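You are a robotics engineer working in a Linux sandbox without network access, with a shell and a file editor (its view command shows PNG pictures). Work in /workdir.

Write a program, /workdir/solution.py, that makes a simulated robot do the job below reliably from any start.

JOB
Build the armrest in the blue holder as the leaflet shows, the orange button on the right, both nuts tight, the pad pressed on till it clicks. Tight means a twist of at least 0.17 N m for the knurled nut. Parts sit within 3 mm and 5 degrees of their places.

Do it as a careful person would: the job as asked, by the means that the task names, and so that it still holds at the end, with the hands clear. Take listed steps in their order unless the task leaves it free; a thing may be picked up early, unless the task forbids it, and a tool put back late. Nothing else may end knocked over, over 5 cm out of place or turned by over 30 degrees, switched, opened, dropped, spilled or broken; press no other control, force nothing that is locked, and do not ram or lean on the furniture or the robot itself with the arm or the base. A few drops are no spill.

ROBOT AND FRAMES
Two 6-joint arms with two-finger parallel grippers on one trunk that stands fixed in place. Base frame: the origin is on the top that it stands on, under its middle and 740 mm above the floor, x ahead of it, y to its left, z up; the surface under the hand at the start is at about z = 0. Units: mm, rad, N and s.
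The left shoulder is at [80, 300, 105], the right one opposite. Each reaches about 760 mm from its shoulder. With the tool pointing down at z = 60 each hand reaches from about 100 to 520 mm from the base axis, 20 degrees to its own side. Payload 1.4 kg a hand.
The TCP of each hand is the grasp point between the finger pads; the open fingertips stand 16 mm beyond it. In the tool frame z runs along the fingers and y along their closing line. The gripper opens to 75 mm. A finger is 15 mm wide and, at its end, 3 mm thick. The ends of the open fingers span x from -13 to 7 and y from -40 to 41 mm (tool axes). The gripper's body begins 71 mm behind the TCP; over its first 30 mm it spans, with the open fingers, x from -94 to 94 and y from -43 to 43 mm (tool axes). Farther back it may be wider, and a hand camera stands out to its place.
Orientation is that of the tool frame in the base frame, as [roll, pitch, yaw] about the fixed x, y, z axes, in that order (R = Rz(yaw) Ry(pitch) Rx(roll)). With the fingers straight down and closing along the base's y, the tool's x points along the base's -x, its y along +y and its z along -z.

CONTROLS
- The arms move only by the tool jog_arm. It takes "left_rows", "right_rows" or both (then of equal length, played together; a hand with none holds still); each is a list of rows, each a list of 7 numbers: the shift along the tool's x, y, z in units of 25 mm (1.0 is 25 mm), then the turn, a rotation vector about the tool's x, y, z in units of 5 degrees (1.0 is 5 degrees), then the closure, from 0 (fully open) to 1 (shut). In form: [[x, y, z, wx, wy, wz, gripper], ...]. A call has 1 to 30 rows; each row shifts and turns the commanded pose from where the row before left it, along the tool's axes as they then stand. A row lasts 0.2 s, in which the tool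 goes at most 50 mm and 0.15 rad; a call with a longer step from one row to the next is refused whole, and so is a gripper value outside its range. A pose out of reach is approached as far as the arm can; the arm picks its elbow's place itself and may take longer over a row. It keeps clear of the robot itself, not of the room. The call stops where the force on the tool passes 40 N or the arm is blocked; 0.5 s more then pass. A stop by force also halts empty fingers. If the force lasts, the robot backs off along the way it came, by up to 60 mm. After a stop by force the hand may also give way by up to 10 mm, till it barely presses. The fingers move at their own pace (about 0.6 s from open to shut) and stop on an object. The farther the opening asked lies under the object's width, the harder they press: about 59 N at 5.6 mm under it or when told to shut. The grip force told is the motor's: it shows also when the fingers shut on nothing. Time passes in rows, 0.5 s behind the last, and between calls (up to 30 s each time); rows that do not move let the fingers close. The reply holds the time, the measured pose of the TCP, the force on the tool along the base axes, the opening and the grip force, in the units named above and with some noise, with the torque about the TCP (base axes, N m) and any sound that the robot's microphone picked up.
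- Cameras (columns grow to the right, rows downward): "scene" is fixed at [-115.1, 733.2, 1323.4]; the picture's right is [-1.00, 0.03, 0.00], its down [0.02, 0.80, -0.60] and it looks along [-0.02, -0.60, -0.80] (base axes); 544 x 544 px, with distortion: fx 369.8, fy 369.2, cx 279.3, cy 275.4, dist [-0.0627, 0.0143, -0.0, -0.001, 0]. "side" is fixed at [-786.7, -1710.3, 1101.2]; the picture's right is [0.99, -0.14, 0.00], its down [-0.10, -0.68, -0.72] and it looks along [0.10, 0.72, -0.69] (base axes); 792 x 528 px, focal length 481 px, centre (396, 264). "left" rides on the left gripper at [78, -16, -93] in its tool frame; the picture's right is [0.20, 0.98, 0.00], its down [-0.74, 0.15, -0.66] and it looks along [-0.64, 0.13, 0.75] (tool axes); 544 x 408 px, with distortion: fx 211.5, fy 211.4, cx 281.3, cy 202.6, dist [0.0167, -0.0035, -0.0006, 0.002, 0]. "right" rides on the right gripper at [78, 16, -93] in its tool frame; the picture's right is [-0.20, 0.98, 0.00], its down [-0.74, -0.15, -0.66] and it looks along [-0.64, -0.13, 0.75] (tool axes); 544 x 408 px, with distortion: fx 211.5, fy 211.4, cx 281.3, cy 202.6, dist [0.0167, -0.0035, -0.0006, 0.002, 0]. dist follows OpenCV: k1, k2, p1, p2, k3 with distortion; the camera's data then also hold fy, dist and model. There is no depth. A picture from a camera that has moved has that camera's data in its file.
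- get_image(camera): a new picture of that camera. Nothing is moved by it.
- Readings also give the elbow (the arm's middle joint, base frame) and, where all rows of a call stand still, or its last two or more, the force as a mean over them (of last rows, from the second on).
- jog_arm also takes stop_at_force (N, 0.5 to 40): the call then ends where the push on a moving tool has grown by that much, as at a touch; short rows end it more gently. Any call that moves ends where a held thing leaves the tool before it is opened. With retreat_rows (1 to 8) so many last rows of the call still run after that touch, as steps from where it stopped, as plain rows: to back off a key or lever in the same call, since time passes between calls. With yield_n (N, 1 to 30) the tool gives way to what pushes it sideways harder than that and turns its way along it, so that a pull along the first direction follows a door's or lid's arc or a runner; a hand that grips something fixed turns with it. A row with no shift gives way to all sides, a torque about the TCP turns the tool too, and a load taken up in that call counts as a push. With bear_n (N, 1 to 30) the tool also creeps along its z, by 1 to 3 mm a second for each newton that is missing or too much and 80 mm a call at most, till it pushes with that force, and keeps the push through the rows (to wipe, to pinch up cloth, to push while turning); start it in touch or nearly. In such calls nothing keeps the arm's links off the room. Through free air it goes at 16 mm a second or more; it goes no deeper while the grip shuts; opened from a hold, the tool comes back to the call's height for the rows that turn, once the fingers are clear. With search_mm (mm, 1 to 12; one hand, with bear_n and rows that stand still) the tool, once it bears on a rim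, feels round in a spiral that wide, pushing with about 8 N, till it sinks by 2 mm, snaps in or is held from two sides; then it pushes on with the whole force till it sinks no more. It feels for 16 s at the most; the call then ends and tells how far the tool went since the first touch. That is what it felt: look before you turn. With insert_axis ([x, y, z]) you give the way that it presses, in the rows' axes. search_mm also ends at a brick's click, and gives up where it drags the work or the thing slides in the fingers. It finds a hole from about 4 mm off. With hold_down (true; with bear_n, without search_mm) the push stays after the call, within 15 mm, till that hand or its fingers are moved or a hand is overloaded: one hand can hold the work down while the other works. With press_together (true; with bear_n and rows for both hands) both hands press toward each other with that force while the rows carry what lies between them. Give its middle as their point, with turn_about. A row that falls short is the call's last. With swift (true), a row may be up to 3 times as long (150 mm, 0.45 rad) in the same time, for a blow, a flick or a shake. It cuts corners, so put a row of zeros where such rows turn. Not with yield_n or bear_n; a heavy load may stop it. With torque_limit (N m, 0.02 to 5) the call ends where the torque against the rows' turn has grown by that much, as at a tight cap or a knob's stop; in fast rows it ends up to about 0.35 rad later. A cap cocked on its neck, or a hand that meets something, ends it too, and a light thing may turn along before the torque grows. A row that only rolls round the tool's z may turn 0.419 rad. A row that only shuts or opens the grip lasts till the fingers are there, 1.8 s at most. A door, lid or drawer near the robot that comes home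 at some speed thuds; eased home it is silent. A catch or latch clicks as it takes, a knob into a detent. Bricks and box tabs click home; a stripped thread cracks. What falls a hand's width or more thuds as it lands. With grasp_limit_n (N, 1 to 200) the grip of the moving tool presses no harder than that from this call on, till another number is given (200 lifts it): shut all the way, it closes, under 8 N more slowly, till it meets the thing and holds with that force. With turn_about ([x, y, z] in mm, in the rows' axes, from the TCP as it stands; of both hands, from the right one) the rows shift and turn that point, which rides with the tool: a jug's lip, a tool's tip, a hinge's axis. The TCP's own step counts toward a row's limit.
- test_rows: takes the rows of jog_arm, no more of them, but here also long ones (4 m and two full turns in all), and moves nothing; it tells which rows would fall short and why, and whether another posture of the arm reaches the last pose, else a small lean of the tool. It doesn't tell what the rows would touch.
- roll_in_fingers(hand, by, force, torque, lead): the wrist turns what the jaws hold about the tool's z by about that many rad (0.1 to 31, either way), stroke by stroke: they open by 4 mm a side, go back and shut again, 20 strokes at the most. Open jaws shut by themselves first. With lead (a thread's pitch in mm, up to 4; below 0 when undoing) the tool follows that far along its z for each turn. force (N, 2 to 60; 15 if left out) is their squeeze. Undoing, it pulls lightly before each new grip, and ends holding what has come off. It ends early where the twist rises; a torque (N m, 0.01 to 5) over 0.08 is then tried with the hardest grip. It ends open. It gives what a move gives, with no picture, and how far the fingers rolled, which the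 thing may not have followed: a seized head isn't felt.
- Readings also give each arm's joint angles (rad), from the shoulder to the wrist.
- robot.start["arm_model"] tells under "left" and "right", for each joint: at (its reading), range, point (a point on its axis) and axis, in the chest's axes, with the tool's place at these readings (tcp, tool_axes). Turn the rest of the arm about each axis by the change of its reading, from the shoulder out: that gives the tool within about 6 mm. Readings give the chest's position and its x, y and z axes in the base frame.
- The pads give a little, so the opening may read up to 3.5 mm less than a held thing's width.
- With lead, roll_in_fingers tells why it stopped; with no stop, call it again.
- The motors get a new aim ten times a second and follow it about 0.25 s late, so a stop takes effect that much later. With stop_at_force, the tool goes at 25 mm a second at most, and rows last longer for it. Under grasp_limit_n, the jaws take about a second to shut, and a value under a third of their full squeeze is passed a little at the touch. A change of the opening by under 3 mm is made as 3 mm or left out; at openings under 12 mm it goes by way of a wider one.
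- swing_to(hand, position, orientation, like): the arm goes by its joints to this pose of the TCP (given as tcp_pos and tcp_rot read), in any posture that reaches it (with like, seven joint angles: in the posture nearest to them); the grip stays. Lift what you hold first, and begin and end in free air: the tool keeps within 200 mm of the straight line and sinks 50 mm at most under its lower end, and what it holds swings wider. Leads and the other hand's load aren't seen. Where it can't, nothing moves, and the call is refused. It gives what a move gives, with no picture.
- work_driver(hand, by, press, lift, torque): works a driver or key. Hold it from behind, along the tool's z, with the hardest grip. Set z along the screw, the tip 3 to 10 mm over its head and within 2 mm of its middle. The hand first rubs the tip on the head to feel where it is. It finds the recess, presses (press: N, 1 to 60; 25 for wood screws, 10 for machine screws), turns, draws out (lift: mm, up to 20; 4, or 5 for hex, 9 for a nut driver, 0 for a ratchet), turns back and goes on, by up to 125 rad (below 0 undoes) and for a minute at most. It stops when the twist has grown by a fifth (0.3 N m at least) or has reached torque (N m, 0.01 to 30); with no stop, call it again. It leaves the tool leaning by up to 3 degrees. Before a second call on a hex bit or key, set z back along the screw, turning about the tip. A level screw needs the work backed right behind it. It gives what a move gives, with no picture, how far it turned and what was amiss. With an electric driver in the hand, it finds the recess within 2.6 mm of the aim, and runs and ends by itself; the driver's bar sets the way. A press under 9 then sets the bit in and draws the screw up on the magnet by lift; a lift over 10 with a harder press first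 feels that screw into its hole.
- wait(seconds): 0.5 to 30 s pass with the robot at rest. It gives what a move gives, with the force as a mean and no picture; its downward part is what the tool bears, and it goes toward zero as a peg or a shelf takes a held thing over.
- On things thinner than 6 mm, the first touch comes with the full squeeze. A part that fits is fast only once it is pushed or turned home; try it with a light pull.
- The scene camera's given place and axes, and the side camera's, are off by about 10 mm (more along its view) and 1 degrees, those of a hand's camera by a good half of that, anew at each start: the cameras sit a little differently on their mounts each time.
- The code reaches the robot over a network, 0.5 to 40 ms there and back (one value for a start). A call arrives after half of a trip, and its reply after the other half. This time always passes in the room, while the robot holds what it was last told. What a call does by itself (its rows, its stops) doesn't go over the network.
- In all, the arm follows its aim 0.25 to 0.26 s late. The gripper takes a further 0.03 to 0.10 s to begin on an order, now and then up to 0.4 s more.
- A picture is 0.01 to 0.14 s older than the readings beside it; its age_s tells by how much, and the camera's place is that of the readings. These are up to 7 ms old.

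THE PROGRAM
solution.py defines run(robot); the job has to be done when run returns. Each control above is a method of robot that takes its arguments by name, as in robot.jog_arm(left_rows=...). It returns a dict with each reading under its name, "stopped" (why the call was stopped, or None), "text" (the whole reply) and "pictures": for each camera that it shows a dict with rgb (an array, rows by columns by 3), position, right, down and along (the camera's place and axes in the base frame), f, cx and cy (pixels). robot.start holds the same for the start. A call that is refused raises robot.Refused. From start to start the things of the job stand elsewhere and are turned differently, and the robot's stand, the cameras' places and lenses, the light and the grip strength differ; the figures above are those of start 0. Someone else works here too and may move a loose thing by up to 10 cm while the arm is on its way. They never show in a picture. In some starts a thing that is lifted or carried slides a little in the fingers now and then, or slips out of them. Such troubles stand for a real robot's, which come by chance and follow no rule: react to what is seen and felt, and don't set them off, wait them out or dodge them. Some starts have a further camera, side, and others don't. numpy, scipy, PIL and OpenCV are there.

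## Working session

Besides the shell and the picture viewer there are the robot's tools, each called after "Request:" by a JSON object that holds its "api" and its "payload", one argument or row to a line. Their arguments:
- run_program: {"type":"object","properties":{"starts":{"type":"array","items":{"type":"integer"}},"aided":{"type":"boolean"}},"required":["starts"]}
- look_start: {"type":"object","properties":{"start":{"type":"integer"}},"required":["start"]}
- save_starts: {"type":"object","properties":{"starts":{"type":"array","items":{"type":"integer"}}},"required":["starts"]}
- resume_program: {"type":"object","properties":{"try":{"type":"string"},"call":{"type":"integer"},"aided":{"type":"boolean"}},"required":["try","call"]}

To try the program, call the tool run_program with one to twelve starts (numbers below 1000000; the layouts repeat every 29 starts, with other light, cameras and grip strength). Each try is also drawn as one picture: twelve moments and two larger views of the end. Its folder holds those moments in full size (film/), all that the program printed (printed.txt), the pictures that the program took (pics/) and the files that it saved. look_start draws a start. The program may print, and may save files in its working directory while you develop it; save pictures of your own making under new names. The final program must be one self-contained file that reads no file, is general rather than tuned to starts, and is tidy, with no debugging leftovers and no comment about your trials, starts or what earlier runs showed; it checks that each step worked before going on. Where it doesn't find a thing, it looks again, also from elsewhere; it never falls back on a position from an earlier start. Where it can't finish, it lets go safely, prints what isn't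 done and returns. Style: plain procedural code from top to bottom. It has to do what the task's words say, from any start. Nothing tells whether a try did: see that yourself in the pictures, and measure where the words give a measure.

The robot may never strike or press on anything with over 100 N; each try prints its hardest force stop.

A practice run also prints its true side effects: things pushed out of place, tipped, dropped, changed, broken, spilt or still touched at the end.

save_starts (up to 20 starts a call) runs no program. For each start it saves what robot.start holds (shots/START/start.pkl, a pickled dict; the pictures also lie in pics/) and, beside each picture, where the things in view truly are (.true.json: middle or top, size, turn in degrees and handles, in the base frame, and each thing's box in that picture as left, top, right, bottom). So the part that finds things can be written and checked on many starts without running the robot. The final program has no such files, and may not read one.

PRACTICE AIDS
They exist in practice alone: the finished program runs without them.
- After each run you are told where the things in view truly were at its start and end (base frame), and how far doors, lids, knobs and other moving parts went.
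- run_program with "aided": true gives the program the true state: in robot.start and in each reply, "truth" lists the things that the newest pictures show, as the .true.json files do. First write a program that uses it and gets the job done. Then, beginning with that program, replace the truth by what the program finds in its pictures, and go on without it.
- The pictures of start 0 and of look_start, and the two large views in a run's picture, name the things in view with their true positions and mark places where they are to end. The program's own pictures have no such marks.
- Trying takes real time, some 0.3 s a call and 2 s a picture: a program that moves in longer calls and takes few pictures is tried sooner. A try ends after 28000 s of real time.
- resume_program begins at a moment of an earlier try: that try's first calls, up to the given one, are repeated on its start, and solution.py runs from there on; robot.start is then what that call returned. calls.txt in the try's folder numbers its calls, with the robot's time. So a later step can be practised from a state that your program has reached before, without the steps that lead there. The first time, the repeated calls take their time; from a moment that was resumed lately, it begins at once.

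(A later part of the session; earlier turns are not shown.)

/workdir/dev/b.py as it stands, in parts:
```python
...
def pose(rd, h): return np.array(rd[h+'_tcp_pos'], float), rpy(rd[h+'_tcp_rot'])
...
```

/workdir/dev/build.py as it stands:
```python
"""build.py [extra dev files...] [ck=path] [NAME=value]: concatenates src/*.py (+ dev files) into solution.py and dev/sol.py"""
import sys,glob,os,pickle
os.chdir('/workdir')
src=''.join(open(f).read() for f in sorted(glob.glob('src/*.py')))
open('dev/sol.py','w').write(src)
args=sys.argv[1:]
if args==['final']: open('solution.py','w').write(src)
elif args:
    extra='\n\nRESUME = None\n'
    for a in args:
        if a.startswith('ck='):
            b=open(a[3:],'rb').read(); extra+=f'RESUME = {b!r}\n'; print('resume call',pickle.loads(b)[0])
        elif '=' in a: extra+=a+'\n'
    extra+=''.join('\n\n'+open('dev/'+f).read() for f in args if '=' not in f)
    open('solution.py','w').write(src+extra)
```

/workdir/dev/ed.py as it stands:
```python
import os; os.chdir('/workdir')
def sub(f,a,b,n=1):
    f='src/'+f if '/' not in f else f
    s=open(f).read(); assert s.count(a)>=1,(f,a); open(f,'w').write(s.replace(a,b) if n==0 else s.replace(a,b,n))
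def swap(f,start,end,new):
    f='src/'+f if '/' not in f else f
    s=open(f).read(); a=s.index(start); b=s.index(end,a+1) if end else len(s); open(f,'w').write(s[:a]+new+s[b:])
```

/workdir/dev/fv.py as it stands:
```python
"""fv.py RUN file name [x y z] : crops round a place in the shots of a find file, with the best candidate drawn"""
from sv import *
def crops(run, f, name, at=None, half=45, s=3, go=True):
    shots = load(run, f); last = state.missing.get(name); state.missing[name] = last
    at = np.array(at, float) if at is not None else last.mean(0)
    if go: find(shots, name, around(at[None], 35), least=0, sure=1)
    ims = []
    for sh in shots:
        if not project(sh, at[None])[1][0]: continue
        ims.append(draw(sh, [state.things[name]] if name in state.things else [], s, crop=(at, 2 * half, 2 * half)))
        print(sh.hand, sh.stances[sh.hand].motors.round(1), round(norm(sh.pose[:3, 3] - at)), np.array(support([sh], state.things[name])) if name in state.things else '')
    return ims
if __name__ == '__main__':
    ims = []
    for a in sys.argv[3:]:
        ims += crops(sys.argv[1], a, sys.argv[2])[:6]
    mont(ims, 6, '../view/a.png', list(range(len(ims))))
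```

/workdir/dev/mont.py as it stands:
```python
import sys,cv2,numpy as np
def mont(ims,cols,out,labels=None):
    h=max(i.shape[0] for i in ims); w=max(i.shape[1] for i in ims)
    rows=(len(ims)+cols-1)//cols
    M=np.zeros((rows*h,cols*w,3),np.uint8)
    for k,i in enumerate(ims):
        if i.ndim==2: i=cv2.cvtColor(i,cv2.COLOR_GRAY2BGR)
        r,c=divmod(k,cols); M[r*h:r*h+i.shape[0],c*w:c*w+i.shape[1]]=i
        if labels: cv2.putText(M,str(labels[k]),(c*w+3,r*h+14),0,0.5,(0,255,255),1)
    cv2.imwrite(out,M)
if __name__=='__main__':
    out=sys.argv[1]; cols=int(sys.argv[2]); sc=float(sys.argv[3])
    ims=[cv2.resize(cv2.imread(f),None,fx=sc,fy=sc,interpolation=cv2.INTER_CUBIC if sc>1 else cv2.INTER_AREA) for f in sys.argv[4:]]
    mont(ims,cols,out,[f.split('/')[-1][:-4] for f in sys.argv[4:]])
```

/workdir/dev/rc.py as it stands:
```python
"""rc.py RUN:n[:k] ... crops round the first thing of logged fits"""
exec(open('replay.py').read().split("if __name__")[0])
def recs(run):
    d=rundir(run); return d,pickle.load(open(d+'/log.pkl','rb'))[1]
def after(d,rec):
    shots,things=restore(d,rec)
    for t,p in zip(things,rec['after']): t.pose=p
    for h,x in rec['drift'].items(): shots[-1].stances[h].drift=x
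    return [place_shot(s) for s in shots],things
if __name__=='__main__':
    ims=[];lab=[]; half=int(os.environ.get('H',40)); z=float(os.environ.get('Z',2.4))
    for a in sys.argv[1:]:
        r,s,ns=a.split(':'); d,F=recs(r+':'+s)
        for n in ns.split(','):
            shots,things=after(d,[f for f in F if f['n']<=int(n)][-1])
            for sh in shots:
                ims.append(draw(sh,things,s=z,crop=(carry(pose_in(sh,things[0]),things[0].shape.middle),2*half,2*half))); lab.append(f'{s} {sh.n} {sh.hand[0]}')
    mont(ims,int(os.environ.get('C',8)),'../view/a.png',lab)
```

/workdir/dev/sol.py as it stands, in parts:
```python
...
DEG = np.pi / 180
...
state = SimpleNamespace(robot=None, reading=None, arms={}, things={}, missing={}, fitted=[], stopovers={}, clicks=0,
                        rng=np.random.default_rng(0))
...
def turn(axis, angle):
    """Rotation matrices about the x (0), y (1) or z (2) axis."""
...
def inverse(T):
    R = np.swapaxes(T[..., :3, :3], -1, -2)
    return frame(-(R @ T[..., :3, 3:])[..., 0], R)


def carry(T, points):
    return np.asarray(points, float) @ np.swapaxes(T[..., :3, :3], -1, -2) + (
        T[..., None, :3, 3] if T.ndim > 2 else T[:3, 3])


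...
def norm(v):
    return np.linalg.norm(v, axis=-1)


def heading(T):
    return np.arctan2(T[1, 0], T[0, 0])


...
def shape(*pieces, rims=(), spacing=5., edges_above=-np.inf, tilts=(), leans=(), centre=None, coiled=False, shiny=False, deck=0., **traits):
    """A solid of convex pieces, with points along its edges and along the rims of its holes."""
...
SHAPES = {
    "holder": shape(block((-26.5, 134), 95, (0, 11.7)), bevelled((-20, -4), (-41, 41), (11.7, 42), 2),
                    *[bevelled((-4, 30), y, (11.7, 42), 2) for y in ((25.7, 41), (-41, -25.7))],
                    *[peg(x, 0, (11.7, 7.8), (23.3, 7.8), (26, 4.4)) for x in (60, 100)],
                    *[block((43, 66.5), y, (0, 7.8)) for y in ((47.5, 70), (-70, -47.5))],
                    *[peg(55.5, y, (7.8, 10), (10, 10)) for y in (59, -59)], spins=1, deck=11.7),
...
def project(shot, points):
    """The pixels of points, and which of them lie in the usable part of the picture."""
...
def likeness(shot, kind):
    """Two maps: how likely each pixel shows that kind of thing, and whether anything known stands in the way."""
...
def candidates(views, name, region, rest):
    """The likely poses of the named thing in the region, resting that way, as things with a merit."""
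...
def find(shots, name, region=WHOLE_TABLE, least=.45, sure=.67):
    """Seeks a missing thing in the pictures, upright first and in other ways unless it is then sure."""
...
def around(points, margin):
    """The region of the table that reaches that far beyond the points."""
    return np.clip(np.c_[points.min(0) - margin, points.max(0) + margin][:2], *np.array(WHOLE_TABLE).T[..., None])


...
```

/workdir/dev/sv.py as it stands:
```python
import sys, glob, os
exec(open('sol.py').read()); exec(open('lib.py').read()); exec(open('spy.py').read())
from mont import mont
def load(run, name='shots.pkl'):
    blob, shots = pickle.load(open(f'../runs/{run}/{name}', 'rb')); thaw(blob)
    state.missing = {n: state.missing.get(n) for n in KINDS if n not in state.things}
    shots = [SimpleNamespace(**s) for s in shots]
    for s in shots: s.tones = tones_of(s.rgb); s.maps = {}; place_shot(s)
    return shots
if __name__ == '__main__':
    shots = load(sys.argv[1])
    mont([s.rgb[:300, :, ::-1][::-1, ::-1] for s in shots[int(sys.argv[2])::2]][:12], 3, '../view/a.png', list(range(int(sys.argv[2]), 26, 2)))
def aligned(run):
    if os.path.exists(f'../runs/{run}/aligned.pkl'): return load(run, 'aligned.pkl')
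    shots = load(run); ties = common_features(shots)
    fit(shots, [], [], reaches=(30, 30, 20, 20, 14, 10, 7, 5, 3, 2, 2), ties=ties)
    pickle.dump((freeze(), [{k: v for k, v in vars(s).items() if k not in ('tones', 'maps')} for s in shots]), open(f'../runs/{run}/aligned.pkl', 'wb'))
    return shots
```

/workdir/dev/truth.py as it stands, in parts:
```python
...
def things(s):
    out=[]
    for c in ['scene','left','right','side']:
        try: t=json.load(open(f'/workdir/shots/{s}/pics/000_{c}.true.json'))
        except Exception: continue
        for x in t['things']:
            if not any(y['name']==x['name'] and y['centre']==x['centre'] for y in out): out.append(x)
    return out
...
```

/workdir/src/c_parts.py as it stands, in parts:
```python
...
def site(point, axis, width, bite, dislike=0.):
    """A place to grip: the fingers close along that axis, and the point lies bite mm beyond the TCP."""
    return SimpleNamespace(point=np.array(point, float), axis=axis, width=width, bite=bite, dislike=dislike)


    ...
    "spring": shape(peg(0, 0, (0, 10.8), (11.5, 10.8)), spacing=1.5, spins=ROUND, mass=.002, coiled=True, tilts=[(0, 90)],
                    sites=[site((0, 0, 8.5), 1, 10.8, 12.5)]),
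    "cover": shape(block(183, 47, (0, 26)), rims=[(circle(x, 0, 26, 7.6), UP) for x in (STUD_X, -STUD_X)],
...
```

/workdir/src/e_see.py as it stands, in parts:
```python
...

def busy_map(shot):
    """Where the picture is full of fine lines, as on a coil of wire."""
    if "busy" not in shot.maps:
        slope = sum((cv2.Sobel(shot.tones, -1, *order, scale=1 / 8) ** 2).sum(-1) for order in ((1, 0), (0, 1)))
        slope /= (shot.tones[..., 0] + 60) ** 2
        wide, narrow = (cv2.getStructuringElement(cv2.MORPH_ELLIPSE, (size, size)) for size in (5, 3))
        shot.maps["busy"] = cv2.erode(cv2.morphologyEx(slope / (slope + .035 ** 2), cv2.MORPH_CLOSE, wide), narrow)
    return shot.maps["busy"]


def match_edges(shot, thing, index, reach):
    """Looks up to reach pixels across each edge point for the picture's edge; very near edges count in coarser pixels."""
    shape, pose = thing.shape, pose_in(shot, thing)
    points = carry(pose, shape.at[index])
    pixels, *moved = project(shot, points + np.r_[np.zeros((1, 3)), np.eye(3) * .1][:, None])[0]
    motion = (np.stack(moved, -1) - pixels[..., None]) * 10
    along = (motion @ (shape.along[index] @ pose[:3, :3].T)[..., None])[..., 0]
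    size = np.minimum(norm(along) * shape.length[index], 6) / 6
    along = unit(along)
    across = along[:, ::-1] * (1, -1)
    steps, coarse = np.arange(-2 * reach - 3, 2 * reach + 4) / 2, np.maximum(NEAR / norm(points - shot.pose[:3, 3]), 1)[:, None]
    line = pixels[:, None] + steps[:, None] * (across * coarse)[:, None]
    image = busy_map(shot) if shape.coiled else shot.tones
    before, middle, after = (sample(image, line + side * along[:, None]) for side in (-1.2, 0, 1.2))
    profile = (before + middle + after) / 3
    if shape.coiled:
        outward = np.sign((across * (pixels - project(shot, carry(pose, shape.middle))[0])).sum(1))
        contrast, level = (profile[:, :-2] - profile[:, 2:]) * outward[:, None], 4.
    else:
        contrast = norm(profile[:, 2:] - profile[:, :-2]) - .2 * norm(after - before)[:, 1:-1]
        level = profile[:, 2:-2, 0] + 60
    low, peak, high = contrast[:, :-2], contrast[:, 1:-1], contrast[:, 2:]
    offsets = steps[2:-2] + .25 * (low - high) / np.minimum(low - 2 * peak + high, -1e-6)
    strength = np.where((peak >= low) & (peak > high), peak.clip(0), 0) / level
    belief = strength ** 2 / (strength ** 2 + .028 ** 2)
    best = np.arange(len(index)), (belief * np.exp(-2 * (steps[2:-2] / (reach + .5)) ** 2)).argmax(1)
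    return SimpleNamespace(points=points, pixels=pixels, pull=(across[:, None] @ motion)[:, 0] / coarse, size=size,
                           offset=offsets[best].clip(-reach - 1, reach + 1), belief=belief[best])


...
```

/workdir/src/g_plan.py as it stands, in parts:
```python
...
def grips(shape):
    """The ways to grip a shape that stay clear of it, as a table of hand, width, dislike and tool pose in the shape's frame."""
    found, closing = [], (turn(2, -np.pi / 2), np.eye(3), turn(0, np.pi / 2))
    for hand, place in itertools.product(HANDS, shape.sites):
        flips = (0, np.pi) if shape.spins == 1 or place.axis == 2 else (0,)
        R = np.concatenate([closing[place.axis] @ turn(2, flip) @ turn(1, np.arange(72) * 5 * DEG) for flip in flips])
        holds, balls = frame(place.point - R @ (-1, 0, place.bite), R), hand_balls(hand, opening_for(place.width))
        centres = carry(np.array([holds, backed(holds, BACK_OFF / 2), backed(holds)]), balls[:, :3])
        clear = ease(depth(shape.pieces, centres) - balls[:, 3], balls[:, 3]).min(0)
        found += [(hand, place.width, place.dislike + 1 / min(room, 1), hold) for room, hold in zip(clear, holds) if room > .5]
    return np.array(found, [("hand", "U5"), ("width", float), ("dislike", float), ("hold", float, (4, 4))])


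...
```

View /workdir/view/a.png

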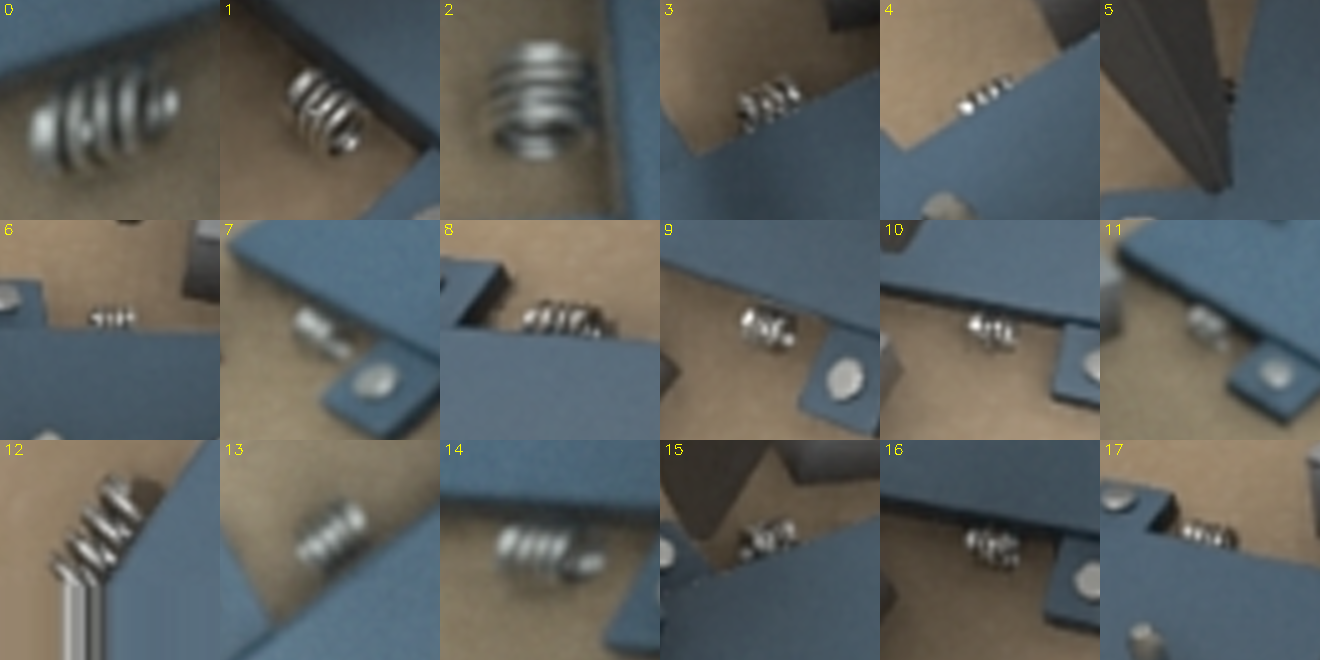

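```bash
cd /workdir/dev; export OPENBLAS_NUM_THREADS=1; cat feas.py; ls ../runs | grep -E "start(60|2|31|89)$"; cat > t.py <<'EOF'
from fv import *
import json
for s in range(40):
    T={}
    for f in glob.glob(f'../shots/{s}/pics/*.true.json'):
        j=json.load(open(f)); j=j['things'] if isinstance(j,dict) else j
        for t in j: T[t['name']]=t
    t=T.get('button spring'); print(s, t and (t['centre'],t['size']), end='; ')
shots=load('032_start118','find_74_spr.pkl'); print(); print(state.things['holder'].pose[:3,3],heading(state.things['holder'].pose)/DEG)
find(shots,'spring',around(np.array([[363,-50,6.]]),30),least=0,sure=1); sp=state.things['spring']; print(carry(inverse(state.things['holder'].pose)@sp.pose,[[0,0,0],[0,0,11.5]]))
EOF
python t.py
```

```text
from sv import *
import resource
def load_state(run):
    for f in ('found.pkl','ck_survey.pkl'):
        p=f'../runs/{run}/{f}'
        if os.path.exists(p):
            b=open(p,'rb').read()
            thaw(b if f[0]=='c' else pickle.loads(b)[0]); break
    state.missing={}; state.fitted=[]; state.stopovers={}
    for a in state.arms.values(): a.q=PARKED
if __name__=='__main__':
  for run in sys.argv[1:]:
    load_state(run); out=[]; T0=time.process_time()
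    for name,step in STEPS.items():
        txt=name[:3]+':'
        if name not in state.things: out.append(txt+'-'); continue
        for k in range(6):
            ob=in_the_way(name); n=ob or name; st=STEPS[n]
            try: m=plan_move(state.things[n],*approach_of(n),scene_at(n) if ob else [])
            except Trouble as e: txt+='NONE('+str(e)[:7]+')'; break
            txt+=(f'[{ob}]' if ob else '')+f"{m.hand[0]}{m.cost:.0f}"
            if m.goal is None: txt+=f"w{m.width:.0f}x{carry(m.hold,(0,0,6))[0]:.0f}l{np.degrees(np.arccos(-m.hold[2,2])):.0f}"; break
            state.things[n].pose=m.goal; txt+='>'
        state.things[name].pose=seat_of(name); state.fitted.append(name)
        if 'nut' in name:
            try: p=plan_strokes(state.things[name]); txt+=f'/{p.hand[0]}{p.sweep/DEG:.0f}'
            except Trouble: txt+='/NONE'
        out.append(txt)
    print(int(run.split('start')[1])%29,state.things['holder'].pose[:2,3].round(),' '.join(out),f'{time.process_time()-T0:.0f}s',resource.getrusage(resource.RUSAGE_SELF).ru_maxrss//1024,flush=True)
029_start60
0 ([463.0, -51.0, 6.0], [11.0, 11.0, 12.0]); 1 None; 2 None; 3 None; 4 ([432.0, -86.0, 6.0], [11.0, 11.0, 12.0]); 5 None; 6 None; 7 ([493.0, 136.0, 6.0], [11.0, 11.0, 12.0]); 8 None; 9 None; 10 None; 11 None; 12 None; 13 None; 14 ([459.0, 114.0, 6.0], [11.0, 11.0, 12.0]); 15 None; 16 None; 17 None; 18 ([395.0, -286.0, 6.0], [11.0, 11.0, 12.0]); 19 None; 20 None; 21 None; 22 None; 23 ([366.0, 120.0, 6.0], [11.0, 11.0, 12.0]); 24 ([366.0, -192.0, 6.0], [11.0, 11.0, 12.0]); 25 None; 26 None; 27 None; 28 None; 29 ([463.0, -51.0, 6.0], [11.0, 11.0, 12.0]); 30 None; 31 None; 32 None; 33 ([432.0, -86.0, 6.0], [11.0, 11.0, 12.0]); 34 None; 35 None; 36 ([493.0, 136.0, 6.0], [11.0, 11.0, 12.0]); 37 None; 38 None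; 39 None; 
[ 277.64 -102.95    0.17] -0.7093863504641816
  spring     5  | [363 -48   6] y106 t0 c0.49 s0.38 m0.19 | [363 -51   6] y-92 t90 c0.47 s0.36 m0.15
[[84.84 55.52  0.24]
 [84.82 55.5  11.74]]
```

```bash
cd /workdir/dev; export OPENBLAS_NUM_THREADS=1; cat rm.py; cat > t.py <<'EOF'
from fv import *
LINES = [cv2.line(np.zeros((37, 37), np.uint8), (18 - dx, 18 - dy), (18 + dx, 18 + dy), 1) for dx, dy in (turn(2, np.arange(16) * np.pi / 16)[:, :2, 0] * 18).round().astype(int).tolist()]
def busy2(shot):
    slope = sum((cv2.Sobel(shot.tones, -1, *order, scale=1 / 8) ** 2).sum(-1) for order in ((1, 0), (0, 1)))
    slope /= (shot.tones[..., 0] + 60) ** 2
    edges = slope / (slope + .035 ** 2)
    edges -= np.max([cv2.morphologyEx(edges, cv2.MORPH_OPEN, line) for line in LINES], 0)
    wide, narrow = (cv2.getStructuringElement(cv2.MORPH_ELLIPSE, (size, size)) for size in (5, 3))
    return cv2.erode(cv2.morphologyEx(edges, cv2.MORPH_CLOSE, wide), narrow)
def busy3(shot):
    g=np.log(shot.tones[...,0]+60)
    dx,dy=(cv2.Sobel(shot.tones,-1,*o,scale=1/8)[...,0]/(shot.tones[...,0]+60) for o in ((1,0),(0,1)))
    top=cv2.morphologyEx(g,cv2.MORPH_TOPHAT,np.ones((5,5),np.uint8)); bot=cv2.morphologyEx(g,cv2.MORPH_BLACKHAT,np.ones((5,5),np.uint8))
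    e=cv2.GaussianBlur(top+bot,(0,0),.7)**2
    return e/(e+.13**2)
ims=[]
shots=load('032_start118','find_74_spr.pkl'); at=np.array((363,-50,6.))
shots=sorted([s for s in shots if project(s,at[None])[1][0]],key=lambda s:norm(s.pose[:3,3]-at))[:4]+[s for s in load('032_start118','find_116_spr.pkl') if project(s,at[None])[1][0]][:2]
for f in (None,busy_map,busy2,busy3):
    for s in shots:
        u,v=project(s,at[None])[0][0]
        m=s.rgb[:,:,::-1] if f is None else np.dstack([f(s)*255]*3).clip(0,255).astype(np.uint8)
        ims.append(cv2.resize(cv2.getRectSubPix(np.ascontiguousarray(m),(50,50),(float(u),float(v))),None,fx=4,fy=4,interpolation=cv2.INTER_NEAREST))
mont(ims,6,'../view/a.png',list(range(len(ims))))
EOF
python t.py
```

```text
"""rm.py RUN part: replays the measurements of a step with the present code"""
exec(open('rc.py').read().split("if __name__=='__main__':\n    ims")[0])
import io,contextlib
np.set_printoptions(precision=1,suppress=True,linewidth=200)
def nominal():
    for n in state.fitted:
        st=STEPS[n]; seats=spun(state.things[n].shape,state.things[st.base].pose@st.seat); state.things[n].pose=seats[(seats[:,:3,0]@state.things[n].pose[:3,0]).argmax()]
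ims=[];lab=[]; exec(os.environ.get("X",""))
for a in sys.argv[1:]:
  run,s,part,*lim=a.split(':'); d,F=recs(run+':'+s)
  R=[f for f in F if len(f['things'])>=2 and f['things'][0].startswith(part) and pickle.loads(f['state'])[1][f['things'][0]]['hand']]
  if lim: R=[f for f in R if int(lim[0])<=f['n']<=int(lim[1])]
  last=None
  for f in R:
    shots,things=after(d,f); st=STEPS[things[0].name]; hand=things[0].hand
    now=pose_in(shots[0],things[0]); seats=spun(things[0].shape,things[1].pose@st.seat); k=(seats[:,:3,0]@now[:3,0]).argmax()
    old=gap(now,seats[k]); so=[support([x],things[0])[0] for x in shots]
    fresh=last is None or f['n']-last[0]>3
    shots,things=restore(d,f)
    if fresh: nominal()
    else:
        for n,p in last[1].items(): state.things[n].pose=p
    for h in HANDS: shots[0].stances[h].drift=np.zeros(6) if fresh else last[2][h]
    shots[1].stances=shots[0].stances
    state.robot=SimpleNamespace(n=f['n'])
    with contextlib.redirect_stdout(io.StringIO()): now=locate(hand,[place_shot(x) for x in shots],fresh)
    e=gap(now,spun(things[0].shape,things[1].pose@st.seat)[k]); u=(1,1,1,DEG,DEG,DEG)
    last=f['n'],{n:t.pose for n,t in state.things.items()},{h:shots[0].stances[h].drift for h in HANDS}
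    print(f['n'],'F' if fresh else ' ','old',(old/u)[:5],f'{so[0]:.2f} {so[1]:.2f}','new',(e/u)[:5],' '.join(f'{support([x],t)[0]:.2f}' for t in things[:2] for x in shots),last[2][hand][:3])
    if os.environ.get('H'):
        for sh in shots: h=int(os.environ['H']); ims.append(draw(sh,[things[0]]+assembly(),s=120/h,crop=(carry(now,things[0].shape.middle),2*h,2*h))); lab.append(sh.n)
if ims: mont(ims,4,'../view/a.png',lab)
if os.environ.get('FULL'): mont([draw(sh,[things[0]]+assembly(),s=2) for sh in shots],1,'../view/a.png',[0,1])
```

View /workdir/view/a.png

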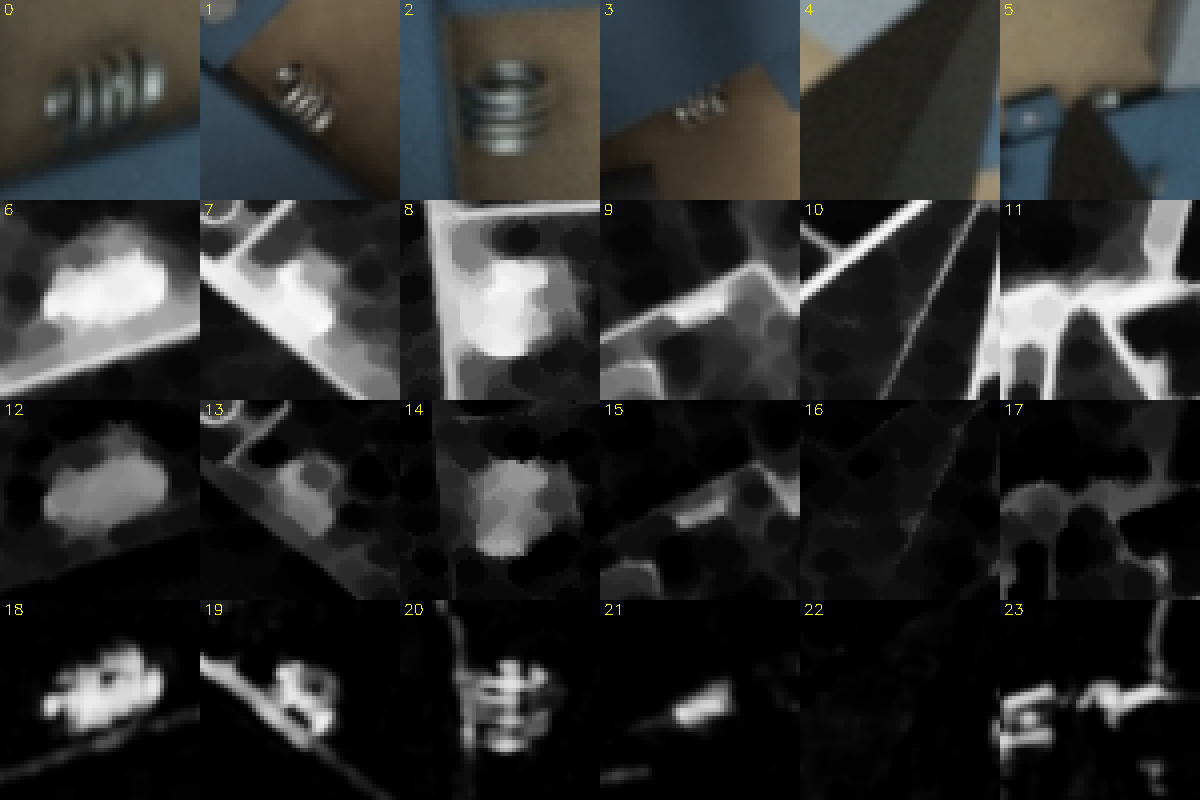

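```bash
cd /workdir/dev; export OPENBLAS_NUM_THREADS=1; cat > t.py <<'EOF'
from fv import *
import sv, io, contextlib
E=lambda n: cv2.getStructuringElement(cv2.MORPH_ELLIPSE,(n,n))
old=busy_map
def mk(size,level,dark,close,er):
    def f(shot):
        if 'busy' not in shot.maps:
            g=np.log(shot.tones[...,0]+60)
            e=cv2.morphologyEx(g,cv2.MORPH_TOPHAT,E(size))+dark*cv2.morphologyEx(g,cv2.MORPH_BLACKHAT,E(size))
            e=e*e/(e*e+level**2); e=cv2.morphologyEx(e,cv2.MORPH_CLOSE,E(close))
            shot.maps['busy']=e
        return shot.maps['busy']
    return f
V={'old':old,'w7':mk(7,.08,0,7,0),'w5':mk(5,.06,0,7,0),'wd':mk(5,.1,.5,5,0)}
files=[f for f in sorted(glob.glob('../runs/03[12]*/find_*_spr.pkl')) ]
for f in files:
    run,b=f.split('/')[-2:]; out=[]
    shots=load(run,b)
    if len(shots)>3 and '118' not in run: continue
    for k,v in V.items():
        sv.busy_map=v; shots=load(run,b); state.things.pop('spring',None); last=state.missing.get('spring')
        reg=around(last,20) if last is not None else around(np.array([[363,-50,6.]]),30)
        views=[(s,likeness(s,'spring')) for s in shots]; sh=SHAPES['spring']; o=[]
        for rest in sh.rests:
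            c=sorted(candidates(views,'spring',reg,rest),key=lambda t:-t.merit)
            o.append(f'{c[0].support:.2f}' if c else ' -  ')
        out.append(k+' '+'/'.join(o))
    print(run[4:],len(shots),'  '.join(out),flush=True)
EOF
python t.py
```

```text
start116 3 old 0.67/0.44  w7 0.64/0.49  w5 0.60/0.49  wd 0.50/0.42
start116 3 old  -  / -    w7  -  / -    w5  -  / -    wd  -  / -  
start116 3 old 0.39/0.34  w7 0.24/0.26  w5 0.22/0.23  wd 0.24/0.28
start116 3 old 0.61/0.39  w7 0.23/0.18  w5 0.20/0.15  wd 0.11/0.11
start116 3 old 0.73/0.32  w7 0.21/0.10  w5 0.18/0.12  wd 0.13/0.14
start116 3 old 0.18/0.00  w7 0.03/0.00  w5 0.03/0.00  wd 0.01/0.00
start116 3 old  -  / -    w7  -  / -    w5  -  / -    wd  -  / -  
start116 3 old 0.39/0.36  w7 0.18/0.14  w5 0.18/0.15  wd 0.25/0.14
start116 3 old 0.44/ -    w7 0.26/ -    w5 0.26/ -    wd 0.29/ -  
start116 3 old 0.28/0.44  w7 0.16/0.00  w5 0.29/0.00  wd 0.22/0.07
start116 3 old 0.66/0.36  w7 0.51/0.19  w5 0.42/0.18  wd 0.12/0.14
start116 3 old 0.39/0.33  w7 0.28/0.17  w5 0.26/0.16  wd 0.26/0.12
start117 3 old 0.72/0.53  w7 0.83/0.47  w5 0.84/0.48  wd 0.82/0.49
start122 3 old 0.26/0.21  w7 0.18/0.15  w5 0.17/0.15  wd 0.13/0.11
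start122 3 old 0.72/0.32  w7 0.44/0.16  w5 0.43/0.16  wd 0.36/0.18
start122 3 old 0.87/0.31  w7 0.50/0.02  w5 0.51/0.05  wd 0.31/0.02
start122 3 old 0.33/0.34  w7 0.06/0.01  w5 0.11/0.02  wd 0.02/0.00
start122 3 old 0.14/0.50  w7 0.07/0.20  w5 0.09/0.25  wd 0.02/0.17
start122 3 old 0.52/0.29  w7 0.34/0.09  w5 0.13/0.10  wd 0.16/0.12
start122 3 old 0.40/0.36  w7 0.24/0.24  w5 0.23/0.23  wd 0.29/0.23
start122 3 old  -  / -    w7  -  / -    w5  -  / -    wd  -  / -  
start122 3 old 0.69/0.51  w7 0.70/0.52  w5 0.69/0.51  wd 0.59/0.47
start122 3 old 0.50/0.14  w7 0.26/0.00  w5 0.27/0.00  wd 0.19/0.00
start122 3 old  -  / -    w7  -  / -    w5  -  / -    wd  -  / -  
start122 3 old  -  / -    w7  -  / -    w5  -  / -    wd  -  / -  
start127 3 old 0.74/0.49  w7 0.62/0.42  w5 0.57/0.42  wd 0.51/0.38
start118 20 old 0.35/0.30  w7 0.48/0.59  w5 0.47/0.64  wd 0.55/0.57
start118 26 old 0.31/0.29  w7 0.37/0.48  w5 0.38/0.50  wd 0.35/0.51
start118 34 old 0.38/0.36  w7 0.42/0.45  w5 0.43/0.48  wd 0.45/0.42
start121 3 old 0.73/0.51  w7 0.65/0.44  w5 0.61/0.43  wd 0.57/0.42
start123 3 old 0.47/0.34  w7 0.47/0.30  w5 0.46/0.28  wd 0.42/0.27
start123 3 old 0.69/0.39  w7 0.64/0.40  w5 0.61/0.41  wd 0.60/0.40
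start125 3 old 0.66/0.48  w7 0.64/0.40  w5 0.61/0.40  wd 0.54/0.35
start139 3 old 0.67/0.41  w7 0.70/0.41  w5 0.69/0.40  wd 0.64/0.38
```

```bash
cd /workdir/dev; export OPENBLAS_NUM_THREADS=1; python rm.py 32:125:spring 32:139:spring 32:123:spring 2>&1 | cut -c1-150 > /tmp/a.txt; cat > e.py <<'EOF'
from ed import *
swap('e_see.py','def busy_map','def match_edges','''def glint_map(shot):
    """Where the picture is full of fine bright lines, as on a coil of wire."""
    if "glints" not in shot.maps:
        disc = cv2.getStructuringElement(cv2.MORPH_ELLIPSE, (7, 7))
        ridges = cv2.morphologyEx(np.log(shot.tones[..., 0] + 60), cv2.MORPH_TOPHAT, disc) ** 2
        shot.maps["glints"] = cv2.morphologyEx(ridges / (ridges + .08 ** 2), cv2.MORPH_CLOSE, disc)
    return shot.maps["glints"]


''')
sub('e_see.py','busy_map(shot) if','glint_map(shot) if')
sub('c_parts.py','sites=[site((0, 0, 8.5), 1, 10.8, 12.5)]','sites=[site((0, 0, 8.5), 1, 10.8, 12.5), site((0, 0, 5.75), 2, 11.5, 14, 4), site((0, 0, 5.75), 2, 11.5, 17, 8)]')
sub('g_plan.py','''        R = np.concatenate([closing[place.axis] @ turn(2, flip) @ turn(1, np.arange(72) * 5 * DEG) for flip in flips])
''','''        leans = np.arange(72 // (shape.spins if place.axis == 2 else 1)) * 5 * DEG
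        R = np.concatenate([closing[place.axis] @ turn(2, flip) @ turn(1, leans) for flip in flips])
''')
EOF
python e.py; python build.py; python rm.py 32:125:spring 32:139:spring 32:123:spring 2>&1 | cut -c1-150 > /tmp/b.txt; paste <(sed 's/old.*new//' /tmp/a.txt | cut -c1-62) <(sed 's/.*new//' /tmp/b.txt| cut -c1-55)
```

```text
556 F  [ -1.3  -2.2 -20.8  -0.6   0.1] 0.56 0.81 0.90 0.90 [-0	 [ -1.   -2.5 -22.3  -0.5   0.3] 0.51 0.64 0.90 0.89 [-
559    [ -0.3  -1.5 -11.1  -0.3  -0.2] 0.26 0.65 0.89 0.89 [ 0	 [  0.   -2.  -13.1  -0.2   0.1] 0.40 0.49 0.89 0.92 [ 
562    [ -0.8   0.6 -12.5   0.1   0.1] 0.31 0.82 0.89 0.92 [ 0	 [ -0.5   0.3 -14.5   0.3   0.3] 0.58 0.58 0.89 0.91 [ 
565    [ 0.1 -0.1 -0.5  0.2  0.2] 0.30 0.37 0.87 0.94 [ 1.   1	 [ 0.5 -0.6 -2.4  0.3  0.3] 0.48 0.30 0.87 0.93 [ 1.   
419 F  [  0.4  -1.9 -17.1  -0.6   0.3] 0.80 0.76 0.90 0.93 [-1	 [  0.3  -2.1 -18.2  -0.6   0.5] 0.65 0.58 0.90 0.93 [-
422    [ -0.3  -0.4 -11.   -1.    0.4] 0.56 0.78 0.90 0.93 [-1	 [ -0.3  -0.6 -12.1  -1.1   0.6] 0.41 0.70 0.89 0.92 [-
425    [-4.6  4.6  1.5 -0.8 -0.1] 0.79 0.06 0.28 0.94 [ 2.5 -3	 [-5.1  4.8  1.7 -0.9  0. ] 0.66 0.00 0.23 0.94 [ 3.  -
471 F  [  0.8   1.7 -17.9  -0.5   0.5] 0.42 0.88 0.89 0.91 [ 0	 [  1.7   0.8 -18.9  -0.5   0.5] 0.45 0.36 0.89 0.92 [ 
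474    [ -0.2   2.4 -12.8  -0.6   0.1] 0.33 0.88 0.89 0.91 [ 0	 [  0.8   1.3 -13.7  -0.5   0.1] 0.40 0.42 0.88 0.91 [ 
477    [ -0.2   0.3 -11.8  -0.8   0. ] 0.26 0.74 0.88 0.92 [0.	 [  0.7  -0.7 -12.8  -0.8  -0.1] 0.37 0.35 0.88 0.92 [0
480    [-0.8  0.4 -1.4 -1.  -0.4] 0.46 0.19 0.90 0.94 [ 1.   0	 [ 0.1 -0.5 -2.2 -1.1 -0.6] 0.80 0.34 0.90 0.94 [ 1.   
```

```bash
cd /workdir/dev; export OPENBLAS_NUM_THREADS=1; cat > e.py <<'EOF'
from ed import *
swap('e_see.py','def glint_map','def match_edges','''def busy_map(shot):
    """Where the picture is full of fine lines, with bright ones among them, as on a coil of wire."""
    if "busy" not in shot.maps:
        brightness = shot.tones[..., 0] + 60
        small, middling, large = (cv2.getStructuringElement(cv2.MORPH_ELLIPSE, (size, size)) for size in (3, 5, 7))
        slopes = sum((cv2.Sobel(shot.tones, -1, *order, scale=1 / 8) ** 2).sum(-1) for order in ((1, 0), (0, 1))) / brightness ** 2
        ridges = cv2.morphologyEx(np.log(brightness), cv2.MORPH_TOPHAT, large) ** 2
        lines = cv2.erode(cv2.morphologyEx(slopes / (slopes + .035 ** 2), cv2.MORPH_CLOSE, middling), small)
        glints = cv2.dilate(cv2.morphologyEx(ridges / (ridges + .07 ** 2), cv2.MORPH_CLOSE, large), small)
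        shot.maps["busy"] = np.minimum(lines, glints)
    return shot.maps["busy"]


''')
sub('e_see.py','glint_map(shot) if','busy_map(shot) if')
EOF
python e.py; python build.py; H=30 python rm.py 32:125:spring 32:139:spring 32:123:spring 2>&1 | cut -c1-150 > /tmp/b.txt; paste <(sed 's/old.*new//' /tmp/a.txt | cut -c1-57) <(sed 's/.*new//' /tmp/b.txt| cut -c1-52); sed -i "s/^V={.*/V={'new':old}/" t.py; python t.py | awk '{printf "%s %s; ", substr($1,6), $4}'
```

```text
556 F  [ -1.3  -2.2 -20.8  -0.6   0.1] 0.56 0.81 0.90 0.9	 [ -0.9  -2.6 -22.   -0.5   0.4] 0.69 0.64 0.90 0.89
559    [ -0.3  -1.5 -11.1  -0.3  -0.2] 0.26 0.65 0.89 0.8	 [ -0.1  -1.7 -12.5  -0.3  -0. ] 0.24 0.48 0.89 0.91
562    [ -0.8   0.6 -12.5   0.1   0.1] 0.31 0.82 0.89 0.9	 [ -0.6   0.4 -14.3   0.5   0.5] 0.43 0.67 0.89 0.90
565    [ 0.1 -0.1 -0.5  0.2  0.2] 0.30 0.37 0.87 0.94 [ 1	 [ 0.2 -0.2 -1.9  0.5  0.4] 0.50 0.26 0.87 0.94 [ 1.
419 F  [  0.4  -1.9 -17.1  -0.6   0.3] 0.80 0.76 0.90 0.9	 [  0.4  -2.1 -17.9  -0.9   0.3] 0.64 0.68 0.90 0.93
422    [ -0.3  -0.4 -11.   -1.    0.4] 0.56 0.78 0.90 0.9	 [ -0.2  -0.7 -11.8  -1.5   0.3] 0.45 0.75 0.90 0.93
425    [-4.6  4.6  1.5 -0.8 -0.1] 0.79 0.06 0.28 0.94 [ 2	 [-5.   4.9  1.6 -1.4 -0.4] 0.81 0.00 0.28 0.94 [ 2.
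471 F  [  0.8   1.7 -17.9  -0.5   0.5] 0.42 0.88 0.89 0.9	 [  1.8   0.9 -18.8  -0.4   0.5] 0.51 0.41 0.89 0.91
474    [ -0.2   2.4 -12.8  -0.6   0.1] 0.33 0.88 0.89 0.9	 [  0.6   1.7 -13.1  -0.5   0.1] 0.39 0.46 0.89 0.91
477    [ -0.2   0.3 -11.8  -0.8   0. ] 0.26 0.74 0.88 0.9	 [  0.   -0.  -12.2  -0.8  -0.2] 0.29 0.48 0.87 0.92
480    [-0.8  0.4 -1.4 -1.  -0.4] 0.46 0.19 0.90 0.94 [ 1	 [-0.6  0.1 -1.4 -1.  -0.6] 0.72 0.22 0.90 0.94 [ 1.
116 0.79/0.50; 116 -; 116 0.28/0.30; 116 0.36/0.24; 116 0.28/0.16; 116 0.05/0.00; 116 -; 116 0.25/0.20; 116 0.31/; 116 0.17/0.00; 116 0.52/0.21; 116 0.34/0.25; 117 0.84/0.49; 122 0.23/0.21; 122 0.60/0.23; 122 0.59/0.03; 122 0.13/0.02; 122 0.07/0.42; 122 0.44/0.12; 122 0.29/0.27; 122 -; 122 0.81/0.61; 122 0.39/0.01; 122 -; 122 -; 127 0.72/0.46; 118 0.51/0.59; 118 0.42/0.58; 118 0.48/0.44; 121 0.74/0.48; 123 0.51/0.36; 123 0.75/0.44; 125 0.65/0.44; 139 0.82/0.44; 
```

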